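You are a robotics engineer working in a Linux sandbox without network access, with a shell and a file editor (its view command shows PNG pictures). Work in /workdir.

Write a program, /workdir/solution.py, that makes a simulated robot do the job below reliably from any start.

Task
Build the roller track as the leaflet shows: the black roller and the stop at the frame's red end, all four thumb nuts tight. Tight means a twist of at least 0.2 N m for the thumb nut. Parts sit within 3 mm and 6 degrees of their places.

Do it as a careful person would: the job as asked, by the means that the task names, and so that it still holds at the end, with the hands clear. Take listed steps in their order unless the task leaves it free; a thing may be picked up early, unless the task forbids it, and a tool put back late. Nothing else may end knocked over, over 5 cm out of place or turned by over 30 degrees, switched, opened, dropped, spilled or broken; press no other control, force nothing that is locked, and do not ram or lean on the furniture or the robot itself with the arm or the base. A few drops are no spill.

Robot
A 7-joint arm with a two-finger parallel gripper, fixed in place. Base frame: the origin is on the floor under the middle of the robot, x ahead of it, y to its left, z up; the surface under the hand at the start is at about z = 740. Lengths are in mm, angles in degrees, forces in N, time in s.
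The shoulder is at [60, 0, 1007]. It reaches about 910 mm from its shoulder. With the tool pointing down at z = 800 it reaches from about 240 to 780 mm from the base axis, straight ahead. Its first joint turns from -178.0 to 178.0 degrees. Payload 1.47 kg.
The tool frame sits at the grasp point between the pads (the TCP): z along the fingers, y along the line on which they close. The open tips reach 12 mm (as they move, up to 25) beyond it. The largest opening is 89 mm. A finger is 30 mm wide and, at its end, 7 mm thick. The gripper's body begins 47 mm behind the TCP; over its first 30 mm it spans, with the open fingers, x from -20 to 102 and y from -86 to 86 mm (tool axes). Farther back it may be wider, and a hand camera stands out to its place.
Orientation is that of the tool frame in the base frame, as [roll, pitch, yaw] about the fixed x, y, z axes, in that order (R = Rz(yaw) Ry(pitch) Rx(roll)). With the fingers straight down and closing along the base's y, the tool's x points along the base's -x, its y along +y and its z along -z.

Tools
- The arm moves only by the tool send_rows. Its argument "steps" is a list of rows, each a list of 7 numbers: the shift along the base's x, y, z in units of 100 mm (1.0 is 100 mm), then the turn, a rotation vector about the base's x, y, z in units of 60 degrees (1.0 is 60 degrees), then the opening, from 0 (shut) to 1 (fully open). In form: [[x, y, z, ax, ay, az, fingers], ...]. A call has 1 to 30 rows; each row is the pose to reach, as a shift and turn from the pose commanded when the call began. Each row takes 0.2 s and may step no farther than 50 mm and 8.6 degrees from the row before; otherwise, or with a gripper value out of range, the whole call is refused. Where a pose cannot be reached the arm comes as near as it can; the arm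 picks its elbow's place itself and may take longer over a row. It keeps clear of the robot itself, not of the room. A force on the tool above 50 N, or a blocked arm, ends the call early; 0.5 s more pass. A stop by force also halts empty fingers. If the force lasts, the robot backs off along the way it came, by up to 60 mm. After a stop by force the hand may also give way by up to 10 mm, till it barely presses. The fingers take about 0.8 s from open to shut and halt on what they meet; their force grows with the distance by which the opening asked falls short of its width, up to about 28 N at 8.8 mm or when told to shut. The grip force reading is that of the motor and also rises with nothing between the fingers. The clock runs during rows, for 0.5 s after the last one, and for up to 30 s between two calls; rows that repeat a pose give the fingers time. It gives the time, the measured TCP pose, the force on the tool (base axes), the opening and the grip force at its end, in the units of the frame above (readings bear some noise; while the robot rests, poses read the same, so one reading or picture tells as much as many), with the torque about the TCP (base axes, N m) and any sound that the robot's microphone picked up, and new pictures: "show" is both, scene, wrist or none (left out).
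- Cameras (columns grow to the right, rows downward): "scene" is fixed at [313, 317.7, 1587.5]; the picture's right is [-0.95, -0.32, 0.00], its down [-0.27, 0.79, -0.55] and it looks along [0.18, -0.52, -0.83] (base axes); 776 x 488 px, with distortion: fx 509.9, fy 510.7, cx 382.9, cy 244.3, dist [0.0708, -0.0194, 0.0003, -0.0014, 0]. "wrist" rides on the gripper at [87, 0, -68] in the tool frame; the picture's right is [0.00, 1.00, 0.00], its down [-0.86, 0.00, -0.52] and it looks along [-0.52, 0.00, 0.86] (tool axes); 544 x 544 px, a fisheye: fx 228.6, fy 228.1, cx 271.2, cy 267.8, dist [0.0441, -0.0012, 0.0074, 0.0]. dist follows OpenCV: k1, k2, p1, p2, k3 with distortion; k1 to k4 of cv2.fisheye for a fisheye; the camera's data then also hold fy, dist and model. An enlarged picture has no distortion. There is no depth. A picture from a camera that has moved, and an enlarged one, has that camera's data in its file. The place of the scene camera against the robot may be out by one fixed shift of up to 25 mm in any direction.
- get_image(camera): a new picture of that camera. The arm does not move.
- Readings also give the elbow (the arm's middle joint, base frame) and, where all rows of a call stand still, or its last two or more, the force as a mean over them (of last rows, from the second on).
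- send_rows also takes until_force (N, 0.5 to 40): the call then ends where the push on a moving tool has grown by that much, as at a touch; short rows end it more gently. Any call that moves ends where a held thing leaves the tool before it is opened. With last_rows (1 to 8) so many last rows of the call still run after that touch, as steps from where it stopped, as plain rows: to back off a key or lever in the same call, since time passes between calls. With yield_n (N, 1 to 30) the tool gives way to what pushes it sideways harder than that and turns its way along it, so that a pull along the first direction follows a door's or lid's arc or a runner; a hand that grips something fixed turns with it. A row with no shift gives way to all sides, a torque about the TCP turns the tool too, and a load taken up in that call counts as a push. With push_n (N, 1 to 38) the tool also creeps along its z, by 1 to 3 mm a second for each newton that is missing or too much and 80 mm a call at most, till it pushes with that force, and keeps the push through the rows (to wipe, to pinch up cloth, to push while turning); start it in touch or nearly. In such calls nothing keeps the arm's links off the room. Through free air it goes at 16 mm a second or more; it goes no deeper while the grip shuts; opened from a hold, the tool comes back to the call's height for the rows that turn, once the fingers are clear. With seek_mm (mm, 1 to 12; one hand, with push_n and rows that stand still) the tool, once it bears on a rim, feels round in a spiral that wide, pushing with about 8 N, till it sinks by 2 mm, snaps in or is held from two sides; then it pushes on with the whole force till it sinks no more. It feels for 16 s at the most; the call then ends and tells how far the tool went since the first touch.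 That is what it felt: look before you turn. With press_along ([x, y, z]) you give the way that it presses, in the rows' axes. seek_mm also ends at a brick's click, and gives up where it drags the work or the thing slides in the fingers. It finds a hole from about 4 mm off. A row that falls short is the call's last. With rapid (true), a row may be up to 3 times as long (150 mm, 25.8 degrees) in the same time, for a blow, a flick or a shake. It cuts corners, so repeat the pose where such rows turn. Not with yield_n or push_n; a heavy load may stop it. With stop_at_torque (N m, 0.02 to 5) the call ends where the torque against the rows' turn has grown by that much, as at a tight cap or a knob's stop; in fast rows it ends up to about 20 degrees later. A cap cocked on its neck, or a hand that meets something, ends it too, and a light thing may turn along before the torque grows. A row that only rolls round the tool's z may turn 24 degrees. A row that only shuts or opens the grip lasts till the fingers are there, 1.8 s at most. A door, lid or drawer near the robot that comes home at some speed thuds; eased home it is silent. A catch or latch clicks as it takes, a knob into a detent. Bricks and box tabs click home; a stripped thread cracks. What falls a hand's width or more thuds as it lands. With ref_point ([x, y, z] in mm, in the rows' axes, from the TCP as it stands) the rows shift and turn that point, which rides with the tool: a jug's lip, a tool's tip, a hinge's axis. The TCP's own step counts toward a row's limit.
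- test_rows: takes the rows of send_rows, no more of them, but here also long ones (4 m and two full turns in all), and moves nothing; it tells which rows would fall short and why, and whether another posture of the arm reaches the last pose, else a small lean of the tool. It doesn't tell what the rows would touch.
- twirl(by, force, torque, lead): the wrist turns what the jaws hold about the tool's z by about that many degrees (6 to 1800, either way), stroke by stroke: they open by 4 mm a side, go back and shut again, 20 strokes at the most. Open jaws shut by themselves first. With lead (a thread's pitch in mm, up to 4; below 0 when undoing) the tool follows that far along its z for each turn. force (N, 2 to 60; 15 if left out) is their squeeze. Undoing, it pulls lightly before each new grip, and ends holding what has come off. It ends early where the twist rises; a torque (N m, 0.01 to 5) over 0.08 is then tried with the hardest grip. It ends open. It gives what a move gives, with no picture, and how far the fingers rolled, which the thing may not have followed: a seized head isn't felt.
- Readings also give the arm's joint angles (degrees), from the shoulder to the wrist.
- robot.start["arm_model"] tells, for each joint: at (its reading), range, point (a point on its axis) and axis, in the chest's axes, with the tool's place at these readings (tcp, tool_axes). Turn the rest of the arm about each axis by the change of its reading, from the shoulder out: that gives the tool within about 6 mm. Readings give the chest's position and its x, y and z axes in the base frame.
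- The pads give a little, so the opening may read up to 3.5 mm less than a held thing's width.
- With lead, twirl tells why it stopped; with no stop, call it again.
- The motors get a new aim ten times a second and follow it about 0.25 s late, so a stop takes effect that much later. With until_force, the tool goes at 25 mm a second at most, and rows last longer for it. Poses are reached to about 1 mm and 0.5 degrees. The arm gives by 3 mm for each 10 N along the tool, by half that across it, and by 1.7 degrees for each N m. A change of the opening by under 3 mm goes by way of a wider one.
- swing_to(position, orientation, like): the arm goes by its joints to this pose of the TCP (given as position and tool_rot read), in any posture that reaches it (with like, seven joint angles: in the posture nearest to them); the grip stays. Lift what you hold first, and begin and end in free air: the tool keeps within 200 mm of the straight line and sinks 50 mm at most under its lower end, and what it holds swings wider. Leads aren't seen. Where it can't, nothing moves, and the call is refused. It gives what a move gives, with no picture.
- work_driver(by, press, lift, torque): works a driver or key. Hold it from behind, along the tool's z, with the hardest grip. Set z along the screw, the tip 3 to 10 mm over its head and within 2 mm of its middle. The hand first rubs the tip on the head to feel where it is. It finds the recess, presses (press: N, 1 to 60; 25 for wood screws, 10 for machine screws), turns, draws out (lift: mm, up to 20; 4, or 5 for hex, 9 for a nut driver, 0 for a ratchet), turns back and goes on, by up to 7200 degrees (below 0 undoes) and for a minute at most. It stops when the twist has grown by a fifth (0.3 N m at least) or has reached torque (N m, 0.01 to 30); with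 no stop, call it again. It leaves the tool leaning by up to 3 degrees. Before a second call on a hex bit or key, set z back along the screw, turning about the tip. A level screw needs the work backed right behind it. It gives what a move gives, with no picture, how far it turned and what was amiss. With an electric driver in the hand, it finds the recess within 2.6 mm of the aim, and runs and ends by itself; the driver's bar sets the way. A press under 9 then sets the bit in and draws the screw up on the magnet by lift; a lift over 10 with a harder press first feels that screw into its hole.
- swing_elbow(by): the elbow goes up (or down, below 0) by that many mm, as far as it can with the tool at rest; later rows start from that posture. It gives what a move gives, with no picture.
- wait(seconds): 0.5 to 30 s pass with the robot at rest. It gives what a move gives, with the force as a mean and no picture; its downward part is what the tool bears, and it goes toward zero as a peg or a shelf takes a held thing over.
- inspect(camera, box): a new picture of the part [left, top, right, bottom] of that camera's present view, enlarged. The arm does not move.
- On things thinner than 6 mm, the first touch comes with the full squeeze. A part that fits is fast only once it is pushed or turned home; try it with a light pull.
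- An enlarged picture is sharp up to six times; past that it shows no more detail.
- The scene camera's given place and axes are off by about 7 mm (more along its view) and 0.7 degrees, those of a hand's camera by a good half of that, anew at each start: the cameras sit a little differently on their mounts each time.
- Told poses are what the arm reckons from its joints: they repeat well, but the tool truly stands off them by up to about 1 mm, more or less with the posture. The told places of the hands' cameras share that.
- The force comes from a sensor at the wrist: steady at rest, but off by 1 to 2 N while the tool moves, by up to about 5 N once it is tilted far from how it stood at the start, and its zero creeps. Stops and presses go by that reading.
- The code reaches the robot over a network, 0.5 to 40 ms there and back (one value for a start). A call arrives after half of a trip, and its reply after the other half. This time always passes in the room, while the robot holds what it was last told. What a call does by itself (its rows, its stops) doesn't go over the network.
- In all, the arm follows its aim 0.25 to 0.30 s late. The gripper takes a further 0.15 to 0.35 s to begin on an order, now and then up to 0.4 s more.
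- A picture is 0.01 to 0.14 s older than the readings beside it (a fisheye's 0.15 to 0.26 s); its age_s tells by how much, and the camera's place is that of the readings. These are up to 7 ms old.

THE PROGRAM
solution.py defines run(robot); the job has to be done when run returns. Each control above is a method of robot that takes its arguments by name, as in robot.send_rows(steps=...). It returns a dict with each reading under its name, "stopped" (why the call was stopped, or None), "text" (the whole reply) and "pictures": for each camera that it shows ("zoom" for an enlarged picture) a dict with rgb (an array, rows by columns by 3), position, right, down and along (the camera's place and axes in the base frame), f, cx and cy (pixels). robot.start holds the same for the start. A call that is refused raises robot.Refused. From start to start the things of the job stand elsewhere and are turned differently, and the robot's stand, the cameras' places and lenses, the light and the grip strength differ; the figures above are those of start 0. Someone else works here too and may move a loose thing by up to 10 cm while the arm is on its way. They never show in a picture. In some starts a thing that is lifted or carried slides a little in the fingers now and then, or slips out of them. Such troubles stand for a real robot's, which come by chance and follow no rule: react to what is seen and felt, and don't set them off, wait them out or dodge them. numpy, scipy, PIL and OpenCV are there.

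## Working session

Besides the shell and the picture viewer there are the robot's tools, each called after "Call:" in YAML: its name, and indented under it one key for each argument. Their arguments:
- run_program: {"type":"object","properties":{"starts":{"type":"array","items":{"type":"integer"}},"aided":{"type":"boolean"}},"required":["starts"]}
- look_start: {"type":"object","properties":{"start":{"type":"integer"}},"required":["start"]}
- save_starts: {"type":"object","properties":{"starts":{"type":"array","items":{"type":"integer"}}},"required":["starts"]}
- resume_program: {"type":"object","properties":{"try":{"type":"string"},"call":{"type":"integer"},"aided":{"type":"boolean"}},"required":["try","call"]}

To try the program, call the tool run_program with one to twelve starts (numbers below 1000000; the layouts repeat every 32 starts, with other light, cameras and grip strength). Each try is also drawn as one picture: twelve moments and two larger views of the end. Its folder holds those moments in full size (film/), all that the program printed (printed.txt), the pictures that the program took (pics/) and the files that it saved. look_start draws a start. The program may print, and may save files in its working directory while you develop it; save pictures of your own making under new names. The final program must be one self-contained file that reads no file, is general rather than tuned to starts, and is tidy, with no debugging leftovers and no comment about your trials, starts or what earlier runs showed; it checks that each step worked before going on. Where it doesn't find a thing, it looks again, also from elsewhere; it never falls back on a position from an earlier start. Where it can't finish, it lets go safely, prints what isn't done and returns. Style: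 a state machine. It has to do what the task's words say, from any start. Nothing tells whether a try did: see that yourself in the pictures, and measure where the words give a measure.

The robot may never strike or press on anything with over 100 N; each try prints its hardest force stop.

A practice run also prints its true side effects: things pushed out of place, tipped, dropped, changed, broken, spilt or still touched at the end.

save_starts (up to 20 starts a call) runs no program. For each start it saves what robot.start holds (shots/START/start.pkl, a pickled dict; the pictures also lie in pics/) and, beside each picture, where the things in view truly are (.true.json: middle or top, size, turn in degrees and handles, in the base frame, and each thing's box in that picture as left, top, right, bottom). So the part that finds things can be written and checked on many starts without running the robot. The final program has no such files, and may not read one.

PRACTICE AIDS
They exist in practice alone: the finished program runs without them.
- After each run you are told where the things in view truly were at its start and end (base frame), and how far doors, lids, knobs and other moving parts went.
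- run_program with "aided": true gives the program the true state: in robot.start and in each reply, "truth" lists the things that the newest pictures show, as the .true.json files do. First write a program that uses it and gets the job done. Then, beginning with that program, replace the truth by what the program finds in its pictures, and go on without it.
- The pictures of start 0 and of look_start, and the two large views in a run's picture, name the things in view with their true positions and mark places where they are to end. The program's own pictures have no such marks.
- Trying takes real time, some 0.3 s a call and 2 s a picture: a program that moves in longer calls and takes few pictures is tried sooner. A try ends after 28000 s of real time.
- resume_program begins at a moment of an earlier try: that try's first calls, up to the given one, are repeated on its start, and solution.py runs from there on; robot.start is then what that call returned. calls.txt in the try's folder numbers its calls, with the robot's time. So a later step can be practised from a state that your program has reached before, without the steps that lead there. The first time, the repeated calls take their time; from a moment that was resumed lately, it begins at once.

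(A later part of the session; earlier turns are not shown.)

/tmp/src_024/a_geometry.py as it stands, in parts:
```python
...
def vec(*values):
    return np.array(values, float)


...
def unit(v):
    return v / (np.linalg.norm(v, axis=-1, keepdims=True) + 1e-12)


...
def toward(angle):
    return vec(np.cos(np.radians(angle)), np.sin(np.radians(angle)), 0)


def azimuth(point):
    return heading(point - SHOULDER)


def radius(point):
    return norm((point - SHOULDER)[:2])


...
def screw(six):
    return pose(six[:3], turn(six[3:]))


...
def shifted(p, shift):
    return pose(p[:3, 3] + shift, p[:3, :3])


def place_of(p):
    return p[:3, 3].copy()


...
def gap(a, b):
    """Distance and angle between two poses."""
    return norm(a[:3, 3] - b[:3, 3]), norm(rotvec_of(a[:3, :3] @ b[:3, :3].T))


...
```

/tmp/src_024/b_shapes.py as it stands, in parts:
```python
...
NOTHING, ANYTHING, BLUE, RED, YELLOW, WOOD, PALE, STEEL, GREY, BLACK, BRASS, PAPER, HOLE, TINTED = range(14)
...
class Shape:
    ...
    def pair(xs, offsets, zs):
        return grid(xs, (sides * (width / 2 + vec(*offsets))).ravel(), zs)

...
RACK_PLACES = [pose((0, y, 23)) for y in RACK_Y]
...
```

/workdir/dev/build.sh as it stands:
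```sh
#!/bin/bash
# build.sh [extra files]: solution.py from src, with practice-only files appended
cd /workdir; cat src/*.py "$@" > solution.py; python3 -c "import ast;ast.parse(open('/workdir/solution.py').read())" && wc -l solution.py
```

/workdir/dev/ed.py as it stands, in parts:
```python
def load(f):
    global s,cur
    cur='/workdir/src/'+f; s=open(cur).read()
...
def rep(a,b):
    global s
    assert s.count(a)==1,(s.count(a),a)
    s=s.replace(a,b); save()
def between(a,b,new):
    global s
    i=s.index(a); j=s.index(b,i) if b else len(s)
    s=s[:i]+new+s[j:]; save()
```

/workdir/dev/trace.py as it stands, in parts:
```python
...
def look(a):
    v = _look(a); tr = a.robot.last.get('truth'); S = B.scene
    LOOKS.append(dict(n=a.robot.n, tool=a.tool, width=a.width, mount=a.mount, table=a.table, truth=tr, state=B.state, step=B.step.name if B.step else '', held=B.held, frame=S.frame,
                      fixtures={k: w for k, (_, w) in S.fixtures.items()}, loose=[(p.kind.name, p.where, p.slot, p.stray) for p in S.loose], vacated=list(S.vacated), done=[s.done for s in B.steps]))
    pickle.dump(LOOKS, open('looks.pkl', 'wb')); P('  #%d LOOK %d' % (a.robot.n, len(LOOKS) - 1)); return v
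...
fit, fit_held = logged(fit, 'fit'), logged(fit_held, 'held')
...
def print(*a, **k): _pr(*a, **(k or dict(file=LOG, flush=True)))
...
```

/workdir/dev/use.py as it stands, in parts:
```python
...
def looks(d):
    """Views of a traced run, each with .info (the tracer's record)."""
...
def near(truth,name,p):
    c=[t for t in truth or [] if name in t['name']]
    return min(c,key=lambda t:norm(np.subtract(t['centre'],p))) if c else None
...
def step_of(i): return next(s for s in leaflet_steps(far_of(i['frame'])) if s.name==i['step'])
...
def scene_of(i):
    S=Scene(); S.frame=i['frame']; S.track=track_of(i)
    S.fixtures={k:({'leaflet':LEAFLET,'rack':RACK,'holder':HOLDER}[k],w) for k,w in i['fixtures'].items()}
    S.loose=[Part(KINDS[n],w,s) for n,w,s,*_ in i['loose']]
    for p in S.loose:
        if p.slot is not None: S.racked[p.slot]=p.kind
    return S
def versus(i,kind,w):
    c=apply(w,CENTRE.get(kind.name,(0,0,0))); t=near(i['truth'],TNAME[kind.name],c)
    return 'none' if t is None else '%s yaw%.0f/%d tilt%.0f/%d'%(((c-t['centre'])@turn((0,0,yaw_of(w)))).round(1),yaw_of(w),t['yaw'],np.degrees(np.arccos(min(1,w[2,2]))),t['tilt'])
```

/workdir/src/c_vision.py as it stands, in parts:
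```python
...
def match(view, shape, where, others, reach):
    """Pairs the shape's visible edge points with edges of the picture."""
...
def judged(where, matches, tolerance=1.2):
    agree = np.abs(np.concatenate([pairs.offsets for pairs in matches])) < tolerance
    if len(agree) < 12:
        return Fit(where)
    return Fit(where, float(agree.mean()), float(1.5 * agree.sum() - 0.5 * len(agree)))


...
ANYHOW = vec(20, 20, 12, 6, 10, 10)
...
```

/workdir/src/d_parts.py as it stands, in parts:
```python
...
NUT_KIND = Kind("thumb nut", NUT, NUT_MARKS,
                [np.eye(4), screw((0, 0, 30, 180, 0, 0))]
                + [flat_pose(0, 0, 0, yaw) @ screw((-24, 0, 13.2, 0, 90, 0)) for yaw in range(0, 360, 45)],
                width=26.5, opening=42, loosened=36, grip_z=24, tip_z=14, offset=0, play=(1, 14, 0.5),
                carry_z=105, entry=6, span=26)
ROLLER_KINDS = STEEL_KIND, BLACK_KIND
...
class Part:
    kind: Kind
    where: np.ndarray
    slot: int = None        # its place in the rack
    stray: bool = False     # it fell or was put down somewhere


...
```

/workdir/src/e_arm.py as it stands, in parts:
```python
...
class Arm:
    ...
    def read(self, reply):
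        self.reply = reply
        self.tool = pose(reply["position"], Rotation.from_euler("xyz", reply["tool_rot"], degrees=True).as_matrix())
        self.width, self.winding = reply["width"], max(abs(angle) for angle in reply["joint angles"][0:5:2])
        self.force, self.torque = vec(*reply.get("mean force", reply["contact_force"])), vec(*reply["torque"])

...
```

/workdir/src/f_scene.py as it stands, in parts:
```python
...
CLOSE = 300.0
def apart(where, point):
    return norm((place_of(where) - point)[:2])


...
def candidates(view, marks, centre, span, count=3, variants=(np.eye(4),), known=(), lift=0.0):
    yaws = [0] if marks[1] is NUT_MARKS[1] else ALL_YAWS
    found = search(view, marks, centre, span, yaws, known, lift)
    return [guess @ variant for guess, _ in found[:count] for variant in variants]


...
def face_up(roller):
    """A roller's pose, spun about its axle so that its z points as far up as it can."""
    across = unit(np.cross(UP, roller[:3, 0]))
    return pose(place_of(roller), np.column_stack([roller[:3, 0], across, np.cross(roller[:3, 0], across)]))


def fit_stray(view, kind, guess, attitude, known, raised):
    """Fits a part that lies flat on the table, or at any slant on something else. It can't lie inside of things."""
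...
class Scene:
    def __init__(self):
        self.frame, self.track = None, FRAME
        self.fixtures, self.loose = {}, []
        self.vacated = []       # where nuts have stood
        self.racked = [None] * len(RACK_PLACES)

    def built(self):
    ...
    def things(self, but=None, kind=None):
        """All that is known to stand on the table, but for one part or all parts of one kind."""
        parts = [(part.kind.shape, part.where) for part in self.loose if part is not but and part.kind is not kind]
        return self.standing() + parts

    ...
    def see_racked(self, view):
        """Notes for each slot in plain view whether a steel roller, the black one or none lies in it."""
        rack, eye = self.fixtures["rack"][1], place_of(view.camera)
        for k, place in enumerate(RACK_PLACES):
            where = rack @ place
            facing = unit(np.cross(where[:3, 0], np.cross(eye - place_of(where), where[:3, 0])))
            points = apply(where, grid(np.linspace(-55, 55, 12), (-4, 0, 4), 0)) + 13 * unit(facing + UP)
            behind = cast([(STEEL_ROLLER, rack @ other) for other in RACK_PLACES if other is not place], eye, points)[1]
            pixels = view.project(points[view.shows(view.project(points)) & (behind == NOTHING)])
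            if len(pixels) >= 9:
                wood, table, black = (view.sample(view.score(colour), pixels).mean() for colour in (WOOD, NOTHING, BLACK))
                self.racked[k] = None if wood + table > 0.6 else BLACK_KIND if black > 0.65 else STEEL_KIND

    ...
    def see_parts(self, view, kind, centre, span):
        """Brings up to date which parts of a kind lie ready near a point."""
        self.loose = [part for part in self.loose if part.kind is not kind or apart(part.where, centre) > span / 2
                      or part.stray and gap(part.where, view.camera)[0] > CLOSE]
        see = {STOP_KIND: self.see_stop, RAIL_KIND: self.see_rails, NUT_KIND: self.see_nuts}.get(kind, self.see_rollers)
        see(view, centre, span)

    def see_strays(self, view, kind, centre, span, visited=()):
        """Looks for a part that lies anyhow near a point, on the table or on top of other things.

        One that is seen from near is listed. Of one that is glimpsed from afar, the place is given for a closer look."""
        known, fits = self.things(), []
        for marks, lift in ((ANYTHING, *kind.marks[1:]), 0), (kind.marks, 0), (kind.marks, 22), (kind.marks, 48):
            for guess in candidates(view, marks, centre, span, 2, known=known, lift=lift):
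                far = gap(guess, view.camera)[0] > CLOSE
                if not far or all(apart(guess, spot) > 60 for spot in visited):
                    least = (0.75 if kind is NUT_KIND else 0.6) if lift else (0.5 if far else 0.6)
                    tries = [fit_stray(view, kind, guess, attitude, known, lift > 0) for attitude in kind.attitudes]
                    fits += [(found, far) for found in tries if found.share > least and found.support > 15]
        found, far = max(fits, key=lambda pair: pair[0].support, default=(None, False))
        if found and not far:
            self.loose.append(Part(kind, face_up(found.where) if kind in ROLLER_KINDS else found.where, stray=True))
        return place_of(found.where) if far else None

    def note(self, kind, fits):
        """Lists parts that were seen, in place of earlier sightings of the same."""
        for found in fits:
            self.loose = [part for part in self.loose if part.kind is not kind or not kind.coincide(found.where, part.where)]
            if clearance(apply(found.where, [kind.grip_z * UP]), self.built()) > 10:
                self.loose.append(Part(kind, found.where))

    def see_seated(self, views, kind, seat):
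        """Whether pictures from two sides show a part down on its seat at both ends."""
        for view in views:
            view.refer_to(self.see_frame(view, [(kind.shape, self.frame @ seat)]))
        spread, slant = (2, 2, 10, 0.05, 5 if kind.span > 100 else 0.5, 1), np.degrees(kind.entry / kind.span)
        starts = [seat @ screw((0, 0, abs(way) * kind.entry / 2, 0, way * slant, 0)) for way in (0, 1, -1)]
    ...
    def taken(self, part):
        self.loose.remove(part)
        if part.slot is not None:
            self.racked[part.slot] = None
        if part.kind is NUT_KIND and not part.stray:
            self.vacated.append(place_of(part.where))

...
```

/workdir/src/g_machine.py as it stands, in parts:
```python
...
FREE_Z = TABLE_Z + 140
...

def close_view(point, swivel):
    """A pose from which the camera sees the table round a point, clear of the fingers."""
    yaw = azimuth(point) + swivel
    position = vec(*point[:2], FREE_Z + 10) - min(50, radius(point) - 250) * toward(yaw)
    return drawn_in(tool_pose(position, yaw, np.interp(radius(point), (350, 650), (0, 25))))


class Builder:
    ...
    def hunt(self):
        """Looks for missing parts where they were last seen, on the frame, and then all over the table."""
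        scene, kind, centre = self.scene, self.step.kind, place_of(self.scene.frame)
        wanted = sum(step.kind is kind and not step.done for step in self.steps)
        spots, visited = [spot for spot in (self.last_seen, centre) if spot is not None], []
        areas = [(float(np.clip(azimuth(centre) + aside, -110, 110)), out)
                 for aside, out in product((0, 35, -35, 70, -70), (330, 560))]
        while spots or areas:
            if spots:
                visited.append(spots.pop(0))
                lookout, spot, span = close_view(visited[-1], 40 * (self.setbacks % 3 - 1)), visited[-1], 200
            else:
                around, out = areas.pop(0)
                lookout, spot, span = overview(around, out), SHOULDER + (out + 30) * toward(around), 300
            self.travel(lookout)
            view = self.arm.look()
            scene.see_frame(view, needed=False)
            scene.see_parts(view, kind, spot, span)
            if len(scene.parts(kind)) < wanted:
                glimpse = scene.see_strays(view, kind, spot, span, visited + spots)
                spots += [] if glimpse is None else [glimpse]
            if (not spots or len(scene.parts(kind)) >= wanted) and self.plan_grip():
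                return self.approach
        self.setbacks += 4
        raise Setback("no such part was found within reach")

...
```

```bash
cd /workdir && cat > /tmp/e1.py <<'EOF'
exec(open('/workdir/dev/ed.py').read())
load('d_parts.py')
rep("""    slot: int = None        # its place in the rack
    stray: bool = False     # it fell or was put down somewhere
""","""    slot: int = None        # its place in the rack
    stray: View = None      # where it fell or was put down somewhere, the picture in which it was found
""")
load('f_scene.py')
rep("""        self.racked = [None] * len(RACK_PLACES)
""","""        self.racked, self.emptied = [None] * len(RACK_PLACES), set()
""")
rep("""            if len(pixels) >= 9:
""","""            if len(pixels) >= 9 and (k not in self.emptied or gap(where, view.camera)[0] < 220):
""")
rep("""            self.racked[part.slot] = None
""","""            self.racked[part.slot] = None
            self.emptied.add(part.slot)
""")
rep("""                      or part.stray and gap(part.where, view.camera)[0] > CLOSE]
""","""                      or part.stray and (gap(part.where, view.camera)[0] > CLOSE or self.see_again(view, part))]
""")
between("    def see_strays(","    def note(",'''    def see_strays(self, view, kind, centre, span, visited=()):
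        """Looks for a part that lies anyhow near a point, on the table or on top of other things.

        Gives its place for a closer look, or None. It is listed only where it is seen from near."""
        known, fits = self.things(), []
        for marks, lift in ((ANYTHING, *kind.marks[1:]), 0), (kind.marks, 0), (kind.marks, 22), (kind.marks, 48):
            for guess in candidates(view, marks, centre, span, 2, known=known, lift=lift):
                far = gap(guess, view.camera)[0] > CLOSE
                if not far or all(apart(guess, spot) > 60 for spot in visited):
                    least = (0.75 if kind is NUT_KIND else 0.6) if lift else (0.5 if far else 0.6)
                    tries = [fit_stray(view, kind, guess, attitude, known, lift > 0) for attitude in kind.attitudes]
                    fits += [(found, far) for found in tries if found.share > least and found.support > 15]
        found, far = max(fits, key=lambda pair: pair[0].support, default=(None, False))
        if found and not far:
            self.loose.append(Part(kind, face_up(found.where) if kind in ROLLER_KINDS else found.where, stray=view))
        return place_of(found.where) if found else None

    def see_again(self, view, part):
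        """Places a fallen roller by two pictures, as one tells its height and slant poorly; False where it is gone."""
        if part.kind not in ROLLER_KINDS:
            return False
        shape, known, ray = part.kind.shape, self.things(part), unit(place_of(part.where) - place_of(part.stray.camera))
        starts = [shifted(part.where, depth * ray) @ screw((0, 0, 0, 0, slant, 0))
                  for depth, slant in product((0, -15, 15, -30, 30), (0, 12, -12))]
        fits = [fit([part.stray, view], shape, start, ANYHOW, known, (12, 8, 5, 3, 2)) for start in starts]
        part.where = face_up(max(fits, key=lambda found: found.support).where)
        return judged(part.where, [match(view, shape, part.where, known, 3)]).share > 0.55

''')
load('g_machine.py')
rep('''def close_view(point, swivel):
    """A pose from which the camera sees the table round a point, clear of the fingers."""
    yaw = azimuth(point) + swivel
    position = vec(*point[:2], FREE_Z + 10) - min(50, radius(point) - 250) * toward(yaw)
''','''def close_view(point, side):
    """A pose from which the camera sees the table round a point, clear of the fingers; side is -1, 0 or 1."""
    yaw = azimuth(point) + 40 * side
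    position = vec(*point[:2], FREE_Z + 10) - min(50, radius(point) - 250) * toward(yaw) + 30 * side * toward(yaw + 90)
''')
rep("""                lookout, spot, span = close_view(visited[-1], 40 * (self.setbacks % 3 - 1)), visited[-1], 200
""","""                lookout, spot, span = close_view(visited[-1], (self.setbacks + len(visited)) % 3 - 1), visited[-1], 200
""")
rep("""                spots += [] if glimpse is None else [glimpse]
""","""                spots += [glimpse] if glimpse is not None and len(visited) < 8 else []
""")
EOF
python3 /tmp/e1.py; sed -i 's/p.slot, p.stray) for p/p.slot, bool(p.stray)) for p/' dev/trace.py
cat > /tmp/t1.py <<'EOF'
exec(open('/workdir/dev/use.py').read())
for r in ['021_start27','024_start31','020_start3']:
    V=looks(r); prev=None
    for k,v in enumerate(V):
        i=v.info
        if 'roller' not in i['step']: continue
        if i['state']=='hunt' or (i['state']=='approach' and any(l[3] for l in i['loose'])):
            st=step_of(i); S=scene_of(i); kind=st.kind
            S.loose=[p for p,l in zip(S.loose,i['loose']) if not l[3]]
            t0=time.time()
            if prev is not None and gap(prev.where,v.camera)[0]<CLOSE:
                p=Part(kind,prev.where.copy(),stray=prev.stray); S.loose.append(p); ok=S.see_again(v,p); S.loose.remove(p)
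                print(r,k,i['state'],'again',ok,versus(i,kind,p.where),'base %.0f'%gap(prev.stray.camera,v.camera)[0],'%.1fs'%(time.time()-t0))
            c=place_of(v.tool)+ (50*v.tool[:3,0] if i['state']=='hunt' else 0)
            S.see_strays(v,kind,c,200 if i['state']=='hunt' else 110)
            ps=[p for p in S.loose if p.stray]
            if ps: prev=ps[0]; print(r,k,i['state'],'single',versus(i,kind,prev.where))
        elif i['state']=='align': prev=None
        if k>50: break
EOF
python3 /tmp/t1.py
```

```text
021_start27 30 hunt single [-2.2 -2.3 -9. ] yaw122/32 tilt0/45
021_start27 40 hunt single [ -5.8  -0.3 -13. ] yaw42/-56 tilt10/45
021_start27 41 approach again True [-0.8 -0.6 -2.3] yaw42/-56 tilt7/45 base 129 2.8s
021_start27 41 approach single [0.5 1.  3.3] yaw43/-56 tilt8/45
021_start27 42 hunt again True [-0.7 -0.6 -2.5] yaw42/-56 tilt7/45 base 130 2.7s
021_start27 42 hunt single [ -1.1  -0.5 -10.9] yaw42/-56 tilt8/45
021_start27 43 approach again True [-0.9 -0.5 -1.1] yaw42/-56 tilt9/45 base 129 2.8s
021_start27 43 approach single [-0.1  0.6  1.5] yaw42/-56 tilt8/45
021_start27 44 approach again True [-0.2  0.3  1.1] yaw42/-56 tilt8/45 base 50 2.9s
021_start27 44 approach single [ -4.6  -0.7 -13.4] yaw43/-56 tilt6/45
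021_start27 47 approach again True [ -4.5  -0.9 -14.5] yaw43/-56 tilt4/45 base 24 3.1s
021_start27 47 approach single [ -4.7  -1.1 -17.1] yaw43/-56 tilt2/45
021_start27 50 hunt again True [ 0.5 -0.1  1.8] yaw43/-56 tilt8/45 base 150 2.6s
021_start27 50 hunt single [  2.6   6.5 -15.2] yaw38/-56 tilt3/45
021_start27 51 approach again True [0.1 1.5 8. ] yaw41/-48 tilt0/45 base 151 2.5s
021_start27 51 approach single [-0.1  0.3  3.2] yaw42/-48 tilt2/45
024_start31 20 hunt single [ 15.7   0.  -19. ] yaw113/23 tilt0/16
024_start31 22 approach again True [-0.5 -1.   1.1] yaw115/23 tilt12/16 base 266 2.5s
024_start31 22 approach single [ 0.2 -0.7  2.3] yaw116/23 tilt12/16
024_start31 36 hunt single [ 1.  -0.1  1.8] yaw123/33 tilt2/15
```

```bash
cd /workdir && dev/build.sh dev/trace.py && cp -r src /tmp/src_025
```

```text
1808 solution.py
```

Call:
run_program:
  starts: [52,38,59,42,44,46,55,57,58,64,65,67]
  aided: true

```text
start 52: the program ran to its end; ended at 863 s after 498 calls; force stops 0; side effects: none; picture: runs/025_start52/film.png
truly, at the start (base frame, mm): track frame middle [630.0, 189.0, 773.0], turned -39.0 degrees; steel roller middle [330.0, 341.0, 763.0], turned 42.0 degrees; steel roller middle [370.0, 376.0, 763.0], turned 42.0 degrees; steel roller middle [449.0, 447.0, 763.0], turned 42.0 degrees; steel roller middle [489.0, 482.0, 763.0], turned 42.0 degrees; steel roller middle [529.0, 517.0, 763.0], turned 42.0 degrees; steel roller middle [568.0, 552.0, 763.0], turned 42.0 degrees; brake roller middle [410.0, 412.0, 763.0], turned 42.0 degrees; end stop middle [898.0, -95.0, 774.0], turned -35.0 degrees; guide rail middle [741.0, -62.0, 750.0], turned 45.0 degrees; guide rail middle [804.0, -84.0, 750.0], turned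 46.0 degrees; thumb nut middle [410.0, 179.0, 755.0], turned 39.0 degrees; thumb nut middle [544.0, 5.0, 755.0], turned 76.0 degrees; thumb nut middle [612.0, -36.0, 755.0], turned -30.0 degrees; thumb nut middle [562.0, -95.0, 755.0], turned 100.0 degrees
truly, at the end (base frame, mm): track frame middle [630.0, 189.0, 773.0], turned -39.0 degrees; steel roller middle [541.0, 260.0, 781.0], turned -39.0 degrees; steel roller middle [508.0, 288.0, 781.0], turned -39.0 degrees; steel roller middle [576.0, 233.0, 781.0], turned -39.0 degrees; steel roller middle [610.0, 205.0, 781.0], turned -39.0 degrees; steel roller middle [644.0, 178.0, 781.0], turned -39.0 degrees; steel roller middle [679.0, 150.0, 781.0], turned -39.0 degrees; brake roller middle [714.0, 123.0, 781.0], turned -39.0 degrees; end stop middle [748.0, 95.0, 797.0], turned -39.0 degrees; guide rail middle [685.0, 263.0, 800.0], turned -39.0 degrees; guide rail middle [570.0, 119.0, 800.0], turned 141.0 degrees; thumb nut middle [773.0, 197.0, 809.0], turned 3.0 degrees; thumb nut middle [602.0, 335.0, 809.0], turned 79.0 degrees; thumb nut middle [481.0, 185.0, 809.0], turned -37.0 degrees; thumb nut middle [653.0, 47.0, 809.0], turned 86.0 degrees; roller rack middle [448.0, 445.0, 755.0], turned 42.0 degrees
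done 14

start 38: the program ran to its end; ended at 863 s after 497 calls; force stops 0; side effects: none; picture: runs/025_start38/film.png
truly, at the start (base frame, mm): track frame middle [593.0, 279.0, 773.0], turned -42.0 degrees; steel roller middle [245.0, 378.0, 763.0], turned 45.0 degrees; steel roller middle [282.0, 416.0, 763.0], turned 45.0 degrees; steel roller middle [357.0, 491.0, 763.0], turned 45.0 degrees; steel roller middle [394.0, 529.0, 763.0], turned 45.0 degrees; steel roller middle [432.0, 566.0, 763.0], turned 45.0 degrees; steel roller middle [469.0, 604.0, 763.0], turned 45.0 degrees; brake roller middle [320.0, 453.0, 763.0], turned 45.0 degrees; end stop middle [920.0, 65.0, 774.0], turned -58.0 degrees; guide rail middle [731.0, 67.0, 750.0], turned -134.0 degrees; guide rail middle [785.0, 31.0, 750.0], turned 45.0 degrees; thumb nut middle [431.0, 211.0, 755.0], turned -7.0 degrees; thumb nut middle [421.0, 134.0, 755.0], turned 150.0 degrees; thumb nut middle [542.0, 61.0, 755.0], turned 51.0 degrees; thumb nut middle [476.0, 80.0, 755.0], turned -83.0 degrees
truly, at the end (base frame, mm): track frame middle [593.0, 279.0, 773.0], turned -42.0 degrees; steel roller middle [509.0, 356.0, 781.0], turned -42.0 degrees; steel roller middle [477.0, 386.0, 781.0], turned -42.0 degrees; steel roller middle [542.0, 326.0, 781.0], turned -42.0 degrees; steel roller middle [574.0, 296.0, 781.0], turned -42.0 degrees; steel roller middle [607.0, 267.0, 781.0], turned -42.0 degrees; steel roller middle [640.0, 237.0, 781.0], turned -42.0 degrees; brake roller middle [672.0, 207.0, 781.0], turned -42.0 degrees; end stop middle [705.0, 177.0, 797.0], turned -42.0 degrees; guide rail middle [652.0, 347.0, 800.0], turned -42.0 degrees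; guide rail middle [529.0, 212.0, 800.0], turned 138.0 degrees; thumb nut middle [574.0, 426.0, 809.0], turned -39.0 degrees; thumb nut middle [607.0, 136.0, 809.0], turned 124.0 degrees; thumb nut middle [444.0, 284.0, 809.0], turned 42.0 degrees; roller rack middle [357.0, 491.0, 755.0], turned 45.0 degrees; roller track leaflet middle [764.0, 522.0, 873.0], turned -40.0 degrees
done 14

start 59: the program ran to its end; ended at 824 s after 491 calls; force stops 0; side effects: none; picture: runs/025_start59/film.png
truly, at the start (base frame, mm): track frame middle [613.0, 287.0, 773.0], turned -48.0 degrees; steel roller middle [215.0, 445.0, 763.0], turned 32.0 degrees; steel roller middle [260.0, 473.0, 763.0], turned 32.0 degrees; steel roller middle [349.0, 530.0, 763.0], turned 32.0 degrees; steel roller middle [394.0, 559.0, 763.0], turned 32.0 degrees; steel roller middle [439.0, 587.0, 763.0], turned 32.0 degrees; steel roller middle [483.0, 616.0, 763.0], turned 32.0 degrees; brake roller middle [304.0, 502.0, 763.0], turned 32.0 degrees; end stop middle [845.0, -32.0, 774.0], turned -50.0 degrees; guide rail middle [713.0, 35.0, 750.0], turned -134.0 degrees; guide rail middle [772.0, 13.0, 750.0], turned 45.0 degrees; thumb nut middle [339.0, 290.0, 755.0], turned 38.0 degrees; thumb nut middle [446.0, 183.0, 755.0], turned -7.0 degrees; thumb nut middle [550.0, 50.0, 755.0], turned -125.0 degrees; thumb nut middle [592.0, 11.0, 755.0], turned -50.0 degrees; rolled washcloth middle [-4.0, 598.0, 767.0], turned 121.0 degrees
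truly, at the end (base frame, mm): track frame middle [612.0, 286.0, 773.0], turned -48.0 degrees; steel roller middle [508.0, 404.0, 781.0], turned -48.0 degrees; steel roller middle [537.0, 371.0, 781.0], turned -48.0 degrees; steel roller middle [566.0, 338.0, 781.0], turned -48.0 degrees; steel roller middle [596.0, 306.0, 781.0], turned -48.0 degrees; steel roller middle [626.0, 273.0, 781.0], turned -48.0 degrees; steel roller middle [654.0, 240.0, 781.0], turned -48.0 degrees; brake roller middle [684.0, 206.0, 781.0], turned -48.0 degrees; end stop middle [714.0, 174.0, 797.0], turned -48.0 degrees; guide rail middle [678.0, 350.0, 800.0], turned -48.0 degrees; guide rail middle [542.0, 228.0, 800.0], turned 132.0 degrees; thumb nut middle [755.0, 271.0, 809.0], turned -12.0 degrees; thumb nut middle [608.0, 434.0, 809.0], turned -21.0 degrees; thumb nut middle [465.0, 306.0, 809.0], turned -36.0 degrees; roller rack middle [348.0, 530.0, 755.0], turned 33.0 degrees; roller track leaflet middle [820.0, 461.0, 873.0], turned -51.0 degrees
done 14

start 42: the program ran to its end; ended at 855 s after 470 calls; force stops 0; side effects: none; picture: runs/025_start42/film.png
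truly, at the start (base frame, mm): track frame middle [429.0, -363.0, 773.0], turned 94.0 degrees; steel roller middle [267.0, -61.0, 763.0], turned -2.0 degrees; steel roller middle [320.0, -63.0, 763.0], turned -2.0 degrees; steel roller middle [426.0, -67.0, 763.0], turned -2.0 degrees; steel roller middle [479.0, -68.0, 763.0], turned -2.0 degrees; steel roller middle [532.0, -70.0, 763.0], turned -2.0 degrees; steel roller middle [585.0, -72.0, 763.0], turned -2.0 degrees; brake roller middle [373.0, -65.0, 763.0], turned -2.0 degrees; end stop middle [386.0, -782.0, 774.0], turned -65.0 degrees; guide rail middle [426.0, -621.0, 750.0], turned -3.0 degrees; guide rail middle [405.0, -686.0, 750.0], turned 0.0 degrees; thumb nut middle [270.0, -333.0, 755.0], turned -81.0 degrees; thumb nut middle [270.0, -238.0, 755.0], turned -29.0 degrees; thumb nut middle [250.0, -400.0, 755.0], turned -161.0 degrees; thumb nut middle [234.0, -482.0, 755.0], turned -32.0 degrees; roller rack middle [425.0, -66.0, 755.0], turned -2.0 degrees
truly, at the end (base frame, mm): track frame middle [429.0, -363.0, 773.0], turned 94.0 degrees; steel roller middle [440.0, -520.0, 781.0], turned -86.0 degrees; steel roller middle [437.0, -477.0, 781.0], turned -86.0 degrees; steel roller middle [435.0, -433.0, 781.0], turned -86.0 degrees; steel roller middle [432.0, -389.0, 781.0], turned -86.0 degrees; steel roller middle [427.0, -345.0, 781.0], turned 94.0 degrees; steel roller middle [425.0, -301.0, 781.0], turned -86.0 degrees; brake roller middle [422.0, -257.0, 781.0], turned -86.0 degrees; end stop middle [420.0, -213.0, 797.0], turned -86.0 degrees; guide rail middle [522.0, -361.0, 800.0], turned -86.0 degrees; guide rail middle [338.0, -373.0, 800.0], turned 94.0 degrees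; thumb nut middle [532.0, -470.0, 809.0], turned -113.0 degrees; thumb nut middle [518.0, -250.0, 809.0], turned -68.0 degrees; thumb nut middle [326.0, -263.0, 809.0], turned -170.0 degrees; thumb nut middle [341.0, -482.0, 809.0], turned -50.0 degrees; stop holder middle [390.0, -796.0, 753.0], turned -65.0 degrees
done 14

start 44: the program ran to its end; ended at 821 s after 463 calls; force stops 0; side effects: none; picture: runs/025_start44/film.png
truly, at the start (base frame, mm): track frame middle [499.0, -185.0, 773.0], turned -89.0 degrees; steel roller middle [324.0, 191.0, 763.0], turned -6.0 degrees; steel roller middle [377.0, 185.0, 763.0], turned -6.0 degrees; steel roller middle [482.0, 173.0, 763.0], turned -6.0 degrees; steel roller middle [535.0, 168.0, 763.0], turned -6.0 degrees; steel roller middle [587.0, 162.0, 763.0], turned -6.0 degrees; steel roller middle [640.0, 156.0, 763.0], turned -6.0 degrees; brake roller middle [429.0, 179.0, 763.0], turned -6.0 degrees; end stop middle [637.0, -563.0, 774.0], turned -85.0 degrees; guide rail middle [458.0, -421.0, 750.0], turned -2.0 degrees; guide rail middle [452.0, -492.0, 750.0], turned 0.0 degrees; thumb nut middle [307.0, -64.0, 755.0], turned -60.0 degrees; thumb nut middle [306.0, -121.0, 755.0], turned 68.0 degrees; thumb nut middle [343.0, -225.0, 755.0], turned 123.0 degrees; thumb nut middle [258.0, -346.0, 755.0], turned 98.0 degrees; stop holder middle [637.0, -563.0, 753.0], turned -85.0 degrees
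truly, at the end (base frame, mm): track frame middle [499.0, -186.0, 773.0], turned -89.0 degrees; steel roller middle [498.0, -72.0, 781.0], turned -89.0 degrees; steel roller middle [498.0, -116.0, 781.0], turned -89.0 degrees; steel roller middle [497.0, -28.0, 781.0], turned -89.0 degrees; steel roller middle [500.0, -160.0, 781.0], turned -89.0 degrees; steel roller middle [500.0, -204.0, 781.0], turned -89.0 degrees; steel roller middle [500.0, -248.0, 781.0], turned -89.0 degrees; brake roller middle [501.0, -293.0, 781.0], turned -89.0 degrees; end stop middle [501.0, -336.0, 797.0], turned -89.0 degrees; guide rail middle [592.0, -182.0, 800.0], turned -89.0 degrees; guide rail middle [408.0, -185.0, 800.0], turned 91.0 degrees; thumb nut middle [597.0, -291.0, 809.0], turned -105.0 degrees; thumb nut middle [594.0, -71.0, 809.0], turned 47.0 degrees; thumb nut middle [405.0, -294.0, 809.0], turned 88.0 degrees; thumb nut middle [402.0, -74.0, 809.0], turned 114.0 degrees; roller rack middle [481.0, 173.0, 755.0], turned -6.0 degrees
done 14

start 46: the program ran to its end; ended at 813 s after 462 calls; force stops 0; side effects: none; picture: runs/025_start46/film.png
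truly, at the start (base frame, mm): track frame middle [474.0, -266.0, 773.0], turned -93.0 degrees; steel roller middle [322.0, 60.0, 763.0], turned -4.0 degrees; steel roller middle [375.0, 56.0, 763.0], turned -4.0 degrees; steel roller middle [481.0, 49.0, 763.0], turned -4.0 degrees; steel roller middle [534.0, 45.0, 763.0], turned -4.0 degrees; steel roller middle [587.0, 42.0, 763.0], turned -4.0 degrees; steel roller middle [640.0, 38.0, 763.0], turned -4.0 degrees; brake roller middle [428.0, 52.0, 763.0], turned -4.0 degrees; end stop middle [546.0, -689.0, 774.0], turned -105.0 degrees; guide rail middle [470.0, -513.0, 750.0], turned -1.0 degrees; guide rail middle [433.0, -589.0, 750.0], turned 1.0 degrees; thumb nut middle [306.0, -153.0, 755.0], turned 100.0 degrees; thumb nut middle [312.0, -254.0, 755.0], turned 169.0 degrees; thumb nut middle [260.0, -263.0, 755.0], turned -90.0 degrees; thumb nut middle [296.0, -438.0, 755.0], turned 39.0 degrees; roller rack middle [480.0, 49.0, 755.0], turned -4.0 degrees
truly, at the end (base frame, mm): track frame middle [473.0, -266.0, 773.0], turned -93.0 degrees; steel roller middle [482.0, -109.0, 781.0], turned -93.0 degrees; steel roller middle [479.0, -153.0, 781.0], turned -93.0 degrees; steel roller middle [477.0, -198.0, 781.0], turned -92.0 degrees; steel roller middle [475.0, -241.0, 781.0], turned -93.0 degrees; steel roller middle [474.0, -285.0, 781.0], turned -93.0 degrees; steel roller middle [471.0, -329.0, 781.0], turned -93.0 degrees; brake roller middle [469.0, -373.0, 781.0], turned -93.0 degrees; end stop middle [466.0, -417.0, 797.0], turned -93.0 degrees; guide rail middle [566.0, -268.0, 800.0], turned -93.0 degrees; guide rail middle [382.0, -259.0, 800.0], turned 87.0 degrees; thumb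 nut middle [564.0, -378.0, 809.0], turned 70.0 degrees; thumb nut middle [373.0, -369.0, 809.0], turned 136.0 degrees; thumb nut middle [575.0, -158.0, 809.0], turned -87.0 degrees; thumb nut middle [383.0, -149.0, 809.0], turned 51.0 degrees; roller rack middle [481.0, 49.0, 755.0], turned -4.0 degrees
done 14

start 55: the program ran to its end; ended at 918 s after 556 calls; force stops 0; side effects: none; picture: runs/025_start55/film.png
truly, at the start (base frame, mm): track frame middle [702.0, 205.0, 773.0], turned -47.0 degrees; steel roller middle [242.0, 326.0, 763.0], turned 28.0 degrees; steel roller middle [289.0, 351.0, 763.0], turned 28.0 degrees; steel roller middle [382.0, 400.0, 763.0], turned 28.0 degrees; steel roller middle [429.0, 425.0, 763.0], turned 28.0 degrees; steel roller middle [476.0, 450.0, 763.0], turned 28.0 degrees; steel roller middle [523.0, 474.0, 763.0], turned 28.0 degrees; brake roller middle [335.0, 376.0, 763.0], turned 28.0 degrees; end stop middle [877.0, -153.0, 774.0], turned -32.0 degrees; guide rail middle [824.0, 17.0, 750.0], turned 46.0 degrees; guide rail middle [842.0, -57.0, 750.0], turned 45.0 degrees; thumb nut middle [440.0, 205.0, 755.0], turned -19.0 degrees; thumb nut middle [519.0, 132.0, 755.0], turned -18.0 degrees; thumb nut middle [647.0, 46.0, 755.0], turned 158.0 degrees; thumb nut middle [586.0, 95.0, 755.0], turned -176.0 degrees
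truly, at the end (base frame, mm): track frame middle [702.0, 205.0, 773.0], turned -47.0 degrees; steel roller middle [627.0, 290.0, 781.0], turned -47.0 degrees; steel roller middle [656.0, 256.0, 781.0], turned -47.0 degrees; steel roller middle [686.0, 224.0, 781.0], turned -47.0 degrees; steel roller middle [597.0, 322.0, 781.0], turned -47.0 degrees; steel roller middle [716.0, 192.0, 781.0], turned -47.0 degrees; steel roller middle [746.0, 160.0, 781.0], turned -47.0 degrees; brake roller middle [775.0, 126.0, 781.0], turned -47.0 degrees; end stop middle [806.0, 95.0, 797.0], turned -47.0 degrees; guide rail middle [769.0, 269.0, 800.0], turned -47.0 degrees; guide rail middle [633.0, 145.0, 800.0], turned 133.0 degrees; thumb nut middle [697.0, 353.0, 809.0], turned -35.0 degrees; thumb nut middle [555.0, 223.0, 809.0], turned -86.0 degrees; thumb nut middle [704.0, 61.0, 809.0], turned 158.0 degrees; roller rack middle [382.0, 400.0, 755.0], turned 28.0 degrees; roller track leaflet middle [883.0, 395.0, 873.0], turned -41.0 degrees
done 14

start 57: the program ran to its end; ended at 906 s after 485 calls; force stops 0; side effects: none; picture: runs/025_start57/film.png
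truly, at the start (base frame, mm): track frame middle [577.0, 253.0, 773.0], turned -47.0 degrees; steel roller middle [213.0, 305.0, 763.0], turned 49.0 degrees; steel roller middle [248.0, 345.0, 763.0], turned 49.0 degrees; steel roller middle [318.0, 425.0, 763.0], turned 49.0 degrees; steel roller middle [353.0, 465.0, 763.0], turned 49.0 degrees; steel roller middle [388.0, 504.0, 763.0], turned 49.0 degrees; steel roller middle [423.0, 544.0, 763.0], turned 49.0 degrees; brake roller middle [283.0, 385.0, 763.0], turned 49.0 degrees; end stop middle [779.0, -102.0, 774.0], turned -39.0 degrees; guide rail middle [715.0, 51.0, 750.0], turned 41.0 degrees; guide rail middle [736.0, -22.0, 750.0], turned 45.0 degrees; thumb nut middle [387.0, 187.0, 755.0], turned -112.0 degrees; thumb nut middle [316.0, 201.0, 755.0], turned 37.0 degrees; thumb nut middle [421.0, 99.0, 755.0], turned 168.0 degrees; thumb nut middle [512.0, 40.0, 755.0], turned -110.0 degrees; roller rack middle [317.0, 424.0, 755.0], turned 49.0 degrees
truly, at the end (base frame, mm): track frame middle [576.0, 253.0, 773.0], turned -47.0 degrees; steel roller middle [499.0, 335.0, 781.0], turned -47.0 degrees; steel roller middle [529.0, 303.0, 781.0], turned -47.0 degrees; steel roller middle [469.0, 368.0, 781.0], turned -47.0 degrees; steel roller middle [560.0, 272.0, 781.0], turned -47.0 degrees; steel roller middle [590.0, 240.0, 781.0], turned -47.0 degrees; steel roller middle [620.0, 208.0, 781.0], turned 133.0 degrees; brake roller middle [651.0, 175.0, 781.0], turned -47.0 degrees; end stop middle [681.0, 143.0, 797.0], turned -47.0 degrees; guide rail middle [641.0, 318.0, 800.0], turned -47.0 degrees; guide rail middle [508.0, 192.0, 800.0], turned 134.0 degrees; thumb nut middle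 [580.0, 109.0, 809.0], turned -159.0 degrees; thumb nut middle [720.0, 241.0, 809.0], turned -20.0 degrees; thumb nut middle [569.0, 401.0, 809.0], turned 172.0 degrees; thumb nut middle [429.0, 269.0, 809.0], turned -103.0 degrees; roller rack middle [318.0, 424.0, 755.0], turned 49.0 degrees
done 14

start 58: the program ran to its end; ended at 1057 s after 520 calls; force stops 0; side effects: none; picture: runs/025_start58/film.png
truly, at the start (base frame, mm): track frame middle [502.0, -297.0, 773.0], turned -90.0 degrees; steel roller middle [321.0, 28.0, 763.0], turned -1.0 degrees; steel roller middle [374.0, 27.0, 763.0], turned -1.0 degrees; steel roller middle [480.0, 25.0, 763.0], turned -1.0 degrees; steel roller middle [533.0, 24.0, 763.0], turned -1.0 degrees; steel roller middle [586.0, 23.0, 763.0], turned -1.0 degrees; steel roller middle [639.0, 22.0, 763.0], turned -1.0 degrees; brake roller middle [427.0, 26.0, 763.0], turned -1.0 degrees; end stop middle [448.0, -669.0, 774.0], turned -79.0 degrees; guide rail middle [484.0, -516.0, 750.0], turned -3.0 degrees; guide rail middle [455.0, -586.0, 750.0], turned 0.0 degrees; thumb nut middle [345.0, -304.0, 755.0], turned 1.0 degrees; thumb nut middle [349.0, -126.0, 755.0], turned 94.0 degrees; thumb nut middle [355.0, -431.0, 755.0], turned -88.0 degrees; thumb nut middle [310.0, -399.0, 755.0], turned 82.0 degrees; stop holder middle [448.0, -669.0, 753.0], turned -79.0 degrees
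truly, at the end (base frame, mm): track frame middle [502.0, -297.0, 773.0], turned -90.0 degrees; steel roller middle [504.0, -139.0, 781.0], turned 90.0 degrees; steel roller middle [503.0, -183.0, 781.0], turned -90.0 degrees; steel roller middle [503.0, -227.0, 781.0], turned -90.0 degrees; steel roller middle [502.0, -272.0, 781.0], turned -90.0 degrees; steel roller middle [503.0, -315.0, 781.0], turned -90.0 degrees; steel roller middle [502.0, -359.0, 781.0], turned -90.0 degrees; brake roller middle [503.0, -404.0, 781.0], turned -90.0 degrees; end stop middle [502.0, -448.0, 797.0], turned -90.0 degrees; guide rail middle [595.0, -294.0, 800.0], turned -90.0 degrees; guide rail middle [411.0, -293.0, 800.0], turned 90.0 degrees; thumb nut middle [599.0, -184.0, 809.0], turned -16.0 degrees; thumb nut middle [598.0, -404.0, 809.0], turned 54.0 degrees; thumb nut middle [407.0, -183.0, 809.0], turned 9.0 degrees; thumb nut middle [406.0, -403.0, 809.0], turned 61.0 degrees; roller rack middle [479.0, 25.0, 755.0], turned -1.0 degrees
done 14

start 64: the program ran to its end; ended at 878 s after 480 calls; force stops 0; side effects: none; picture: runs/025_start64/film.png
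truly, at the start (base frame, mm): track frame middle [464.0, -261.0, 773.0], turned -93.0 degrees; steel roller middle [351.0, 51.0, 763.0], turned -1.0 degrees; steel roller middle [404.0, 50.0, 763.0], turned -1.0 degrees; steel roller middle [510.0, 48.0, 763.0], turned -1.0 degrees; steel roller middle [563.0, 47.0, 763.0], turned -1.0 degrees; steel roller middle [616.0, 46.0, 763.0], turned -1.0 degrees; steel roller middle [669.0, 45.0, 763.0], turned -1.0 degrees; brake roller middle [457.0, 49.0, 763.0], turned -1.0 degrees; end stop middle [508.0, -692.0, 774.0], turned -105.0 degrees; guide rail middle [446.0, -519.0, 750.0], turned -4.0 degrees; guide rail middle [455.0, -586.0, 750.0], turned 0.0 degrees; thumb nut middle [299.0, -108.0, 755.0], turned 50.0 degrees; thumb nut middle [312.0, -289.0, 755.0], turned -1.0 degrees; thumb nut middle [288.0, -230.0, 755.0], turned 151.0 degrees; thumb nut middle [312.0, -420.0, 755.0], turned -88.0 degrees; roller rack middle [509.0, 48.0, 755.0], turned -1.0 degrees
truly, at the end (base frame, mm): track frame middle [464.0, -261.0, 773.0], turned -93.0 degrees; steel roller middle [471.0, -148.0, 781.0], turned -93.0 degrees; steel roller middle [469.0, -192.0, 781.0], turned -93.0 degrees; steel roller middle [472.0, -104.0, 781.0], turned -93.0 degrees; steel roller middle [465.0, -236.0, 781.0], turned -93.0 degrees; steel roller middle [463.0, -279.0, 781.0], turned -93.0 degrees; steel roller middle [461.0, -323.0, 781.0], turned -93.0 degrees; brake roller middle [458.0, -368.0, 781.0], turned -93.0 degrees; end stop middle [456.0, -412.0, 797.0], turned -93.0 degrees; guide rail middle [556.0, -263.0, 800.0], turned -93.0 degrees; guide rail middle [372.0, -253.0, 800.0], turned 87.0 degrees; thumb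 nut middle [554.0, -373.0, 809.0], turned 8.0 degrees; thumb nut middle [362.0, -363.0, 809.0], turned -48.0 degrees; thumb nut middle [566.0, -153.0, 809.0], turned 143.0 degrees; thumb nut middle [374.0, -143.0, 809.0], turned -6.0 degrees; roller rack middle [508.0, 48.0, 755.0], turned -1.0 degrees
done 14

start 65: the program ran to its end; ended at 839 s after 477 calls; force stops 0; side effects: none; picture: runs/025_start65/film.png
truly, at the start (base frame, mm): track frame middle [494.0, -252.0, 773.0], turned -92.0 degrees; steel roller middle [284.0, 38.0, 763.0], turned 7.0 degrees; steel roller middle [337.0, 45.0, 763.0], turned 7.0 degrees; steel roller middle [442.0, 57.0, 763.0], turned 7.0 degrees; steel roller middle [495.0, 63.0, 763.0], turned 7.0 degrees; steel roller middle [547.0, 69.0, 763.0], turned 7.0 degrees; steel roller middle [600.0, 76.0, 763.0], turned 7.0 degrees; brake roller middle [390.0, 51.0, 763.0], turned 7.0 degrees; end stop middle [550.0, -670.0, 774.0], turned -109.0 degrees; guide rail middle [383.0, -507.0, 750.0], turned -4.0 degrees; guide rail middle [385.0, -580.0, 750.0], turned 2.0 degrees; thumb nut middle [296.0, -173.0, 755.0], turned 20.0 degrees; thumb nut middle [242.0, -109.0, 755.0], turned -50.0 degrees; thumb nut middle [260.0, -341.0, 755.0], turned 112.0 degrees; thumb nut middle [249.0, -422.0, 755.0], turned -59.0 degrees; roller rack middle [441.0, 57.0, 755.0], turned 7.0 degrees
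truly, at the end (base frame, mm): track frame middle [494.0, -252.0, 773.0], turned -92.0 degrees; steel roller middle [499.0, -95.0, 781.0], turned -92.0 degrees; steel roller middle [498.0, -139.0, 781.0], turned -92.0 degrees; steel roller middle [496.0, -182.0, 781.0], turned -92.0 degrees; steel roller middle [496.0, -226.0, 781.0], turned -92.0 degrees; steel roller middle [493.0, -271.0, 781.0], turned -92.0 degrees; steel roller middle [492.0, -315.0, 781.0], turned -92.0 degrees; brake roller middle [492.0, -359.0, 781.0], turned 88.0 degrees; end stop middle [490.0, -403.0, 797.0], turned -91.0 degrees; guide rail middle [586.0, -251.0, 800.0], turned -92.0 degrees; guide rail middle [402.0, -247.0, 800.0], turned 89.0 degrees; thumb nut middle [593.0, -142.0, 809.0], turned 9.0 degrees; thumb nut middle [587.0, -362.0, 809.0], turned -53.0 degrees; thumb nut middle [395.0, -356.0, 809.0], turned 96.0 degrees; thumb nut middle [401.0, -136.0, 809.0], turned -40.0 degrees; roller rack middle [440.0, 57.0, 755.0], turned 7.0 degrees
done 14

start 67: the program ran to its end; ended at 950 s after 511 calls; force stops 0; side effects: none; picture: runs/025_start67/film.png
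truly, at the start (base frame, mm): track frame middle [384.0, 507.0, 773.0], turned -179.0 degrees; steel roller middle [23.0, 325.0, 763.0], turned 87.0 degrees; steel roller middle [26.0, 378.0, 763.0], turned 87.0 degrees; steel roller middle [31.0, 484.0, 763.0], turned 87.0 degrees; steel roller middle [34.0, 537.0, 763.0], turned 87.0 degrees; steel roller middle [36.0, 590.0, 763.0], turned 87.0 degrees; steel roller middle [39.0, 643.0, 763.0], turned 87.0 degrees; brake roller middle [28.0, 431.0, 763.0], turned 87.0 degrees; end stop middle [761.0, 528.0, 774.0], turned 7.0 degrees; guide rail middle [605.0, 428.0, 750.0], turned 88.0 degrees; guide rail middle [687.0, 487.0, 750.0], turned 90.0 degrees; thumb nut middle [314.0, 306.0, 755.0], turned -173.0 degrees; thumb nut middle [405.0, 329.0, 755.0], turned -36.0 degrees; thumb nut middle [506.0, 354.0, 755.0], turned -174.0 degrees; thumb nut middle [458.0, 338.0, 755.0], turned -91.0 degrees; roller rack middle [31.0, 483.0, 755.0], turned 87.0 degrees
truly, at the end (base frame, mm): track frame middle [384.0, 507.0, 773.0], turned -179.0 degrees; steel roller middle [541.0, 511.0, 781.0], turned -179.0 degrees; steel roller middle [497.0, 511.0, 781.0], turned 1.0 degrees; steel roller middle [453.0, 509.0, 781.0], turned 1.0 degrees; steel roller middle [409.0, 509.0, 781.0], turned 1.0 degrees; steel roller middle [365.0, 507.0, 781.0], turned 1.0 degrees; steel roller middle [321.0, 507.0, 781.0], turned 1.0 degrees; brake roller middle [277.0, 506.0, 781.0], turned 1.0 degrees; end stop middle [233.0, 505.0, 797.0], turned 1.0 degrees; guide rail middle [385.0, 600.0, 800.0], turned 1.0 degrees; guide rail middle [389.0, 416.0, 800.0], turned -179.0 degrees; thumb nut middle [495.0, 606.0, 809.0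], turned -49.0 degrees; thumb nut middle [499.0, 414.0, 809.0], turned 147.0 degrees; thumb nut middle [279.0, 409.0, 809.0], turned -102.0 degrees; stop holder middle [776.0, 531.0, 753.0], turned 7.0 degrees; roller track leaflet middle [419.0, 779.0, 873.0], turned 6.0 degrees
done 14
```

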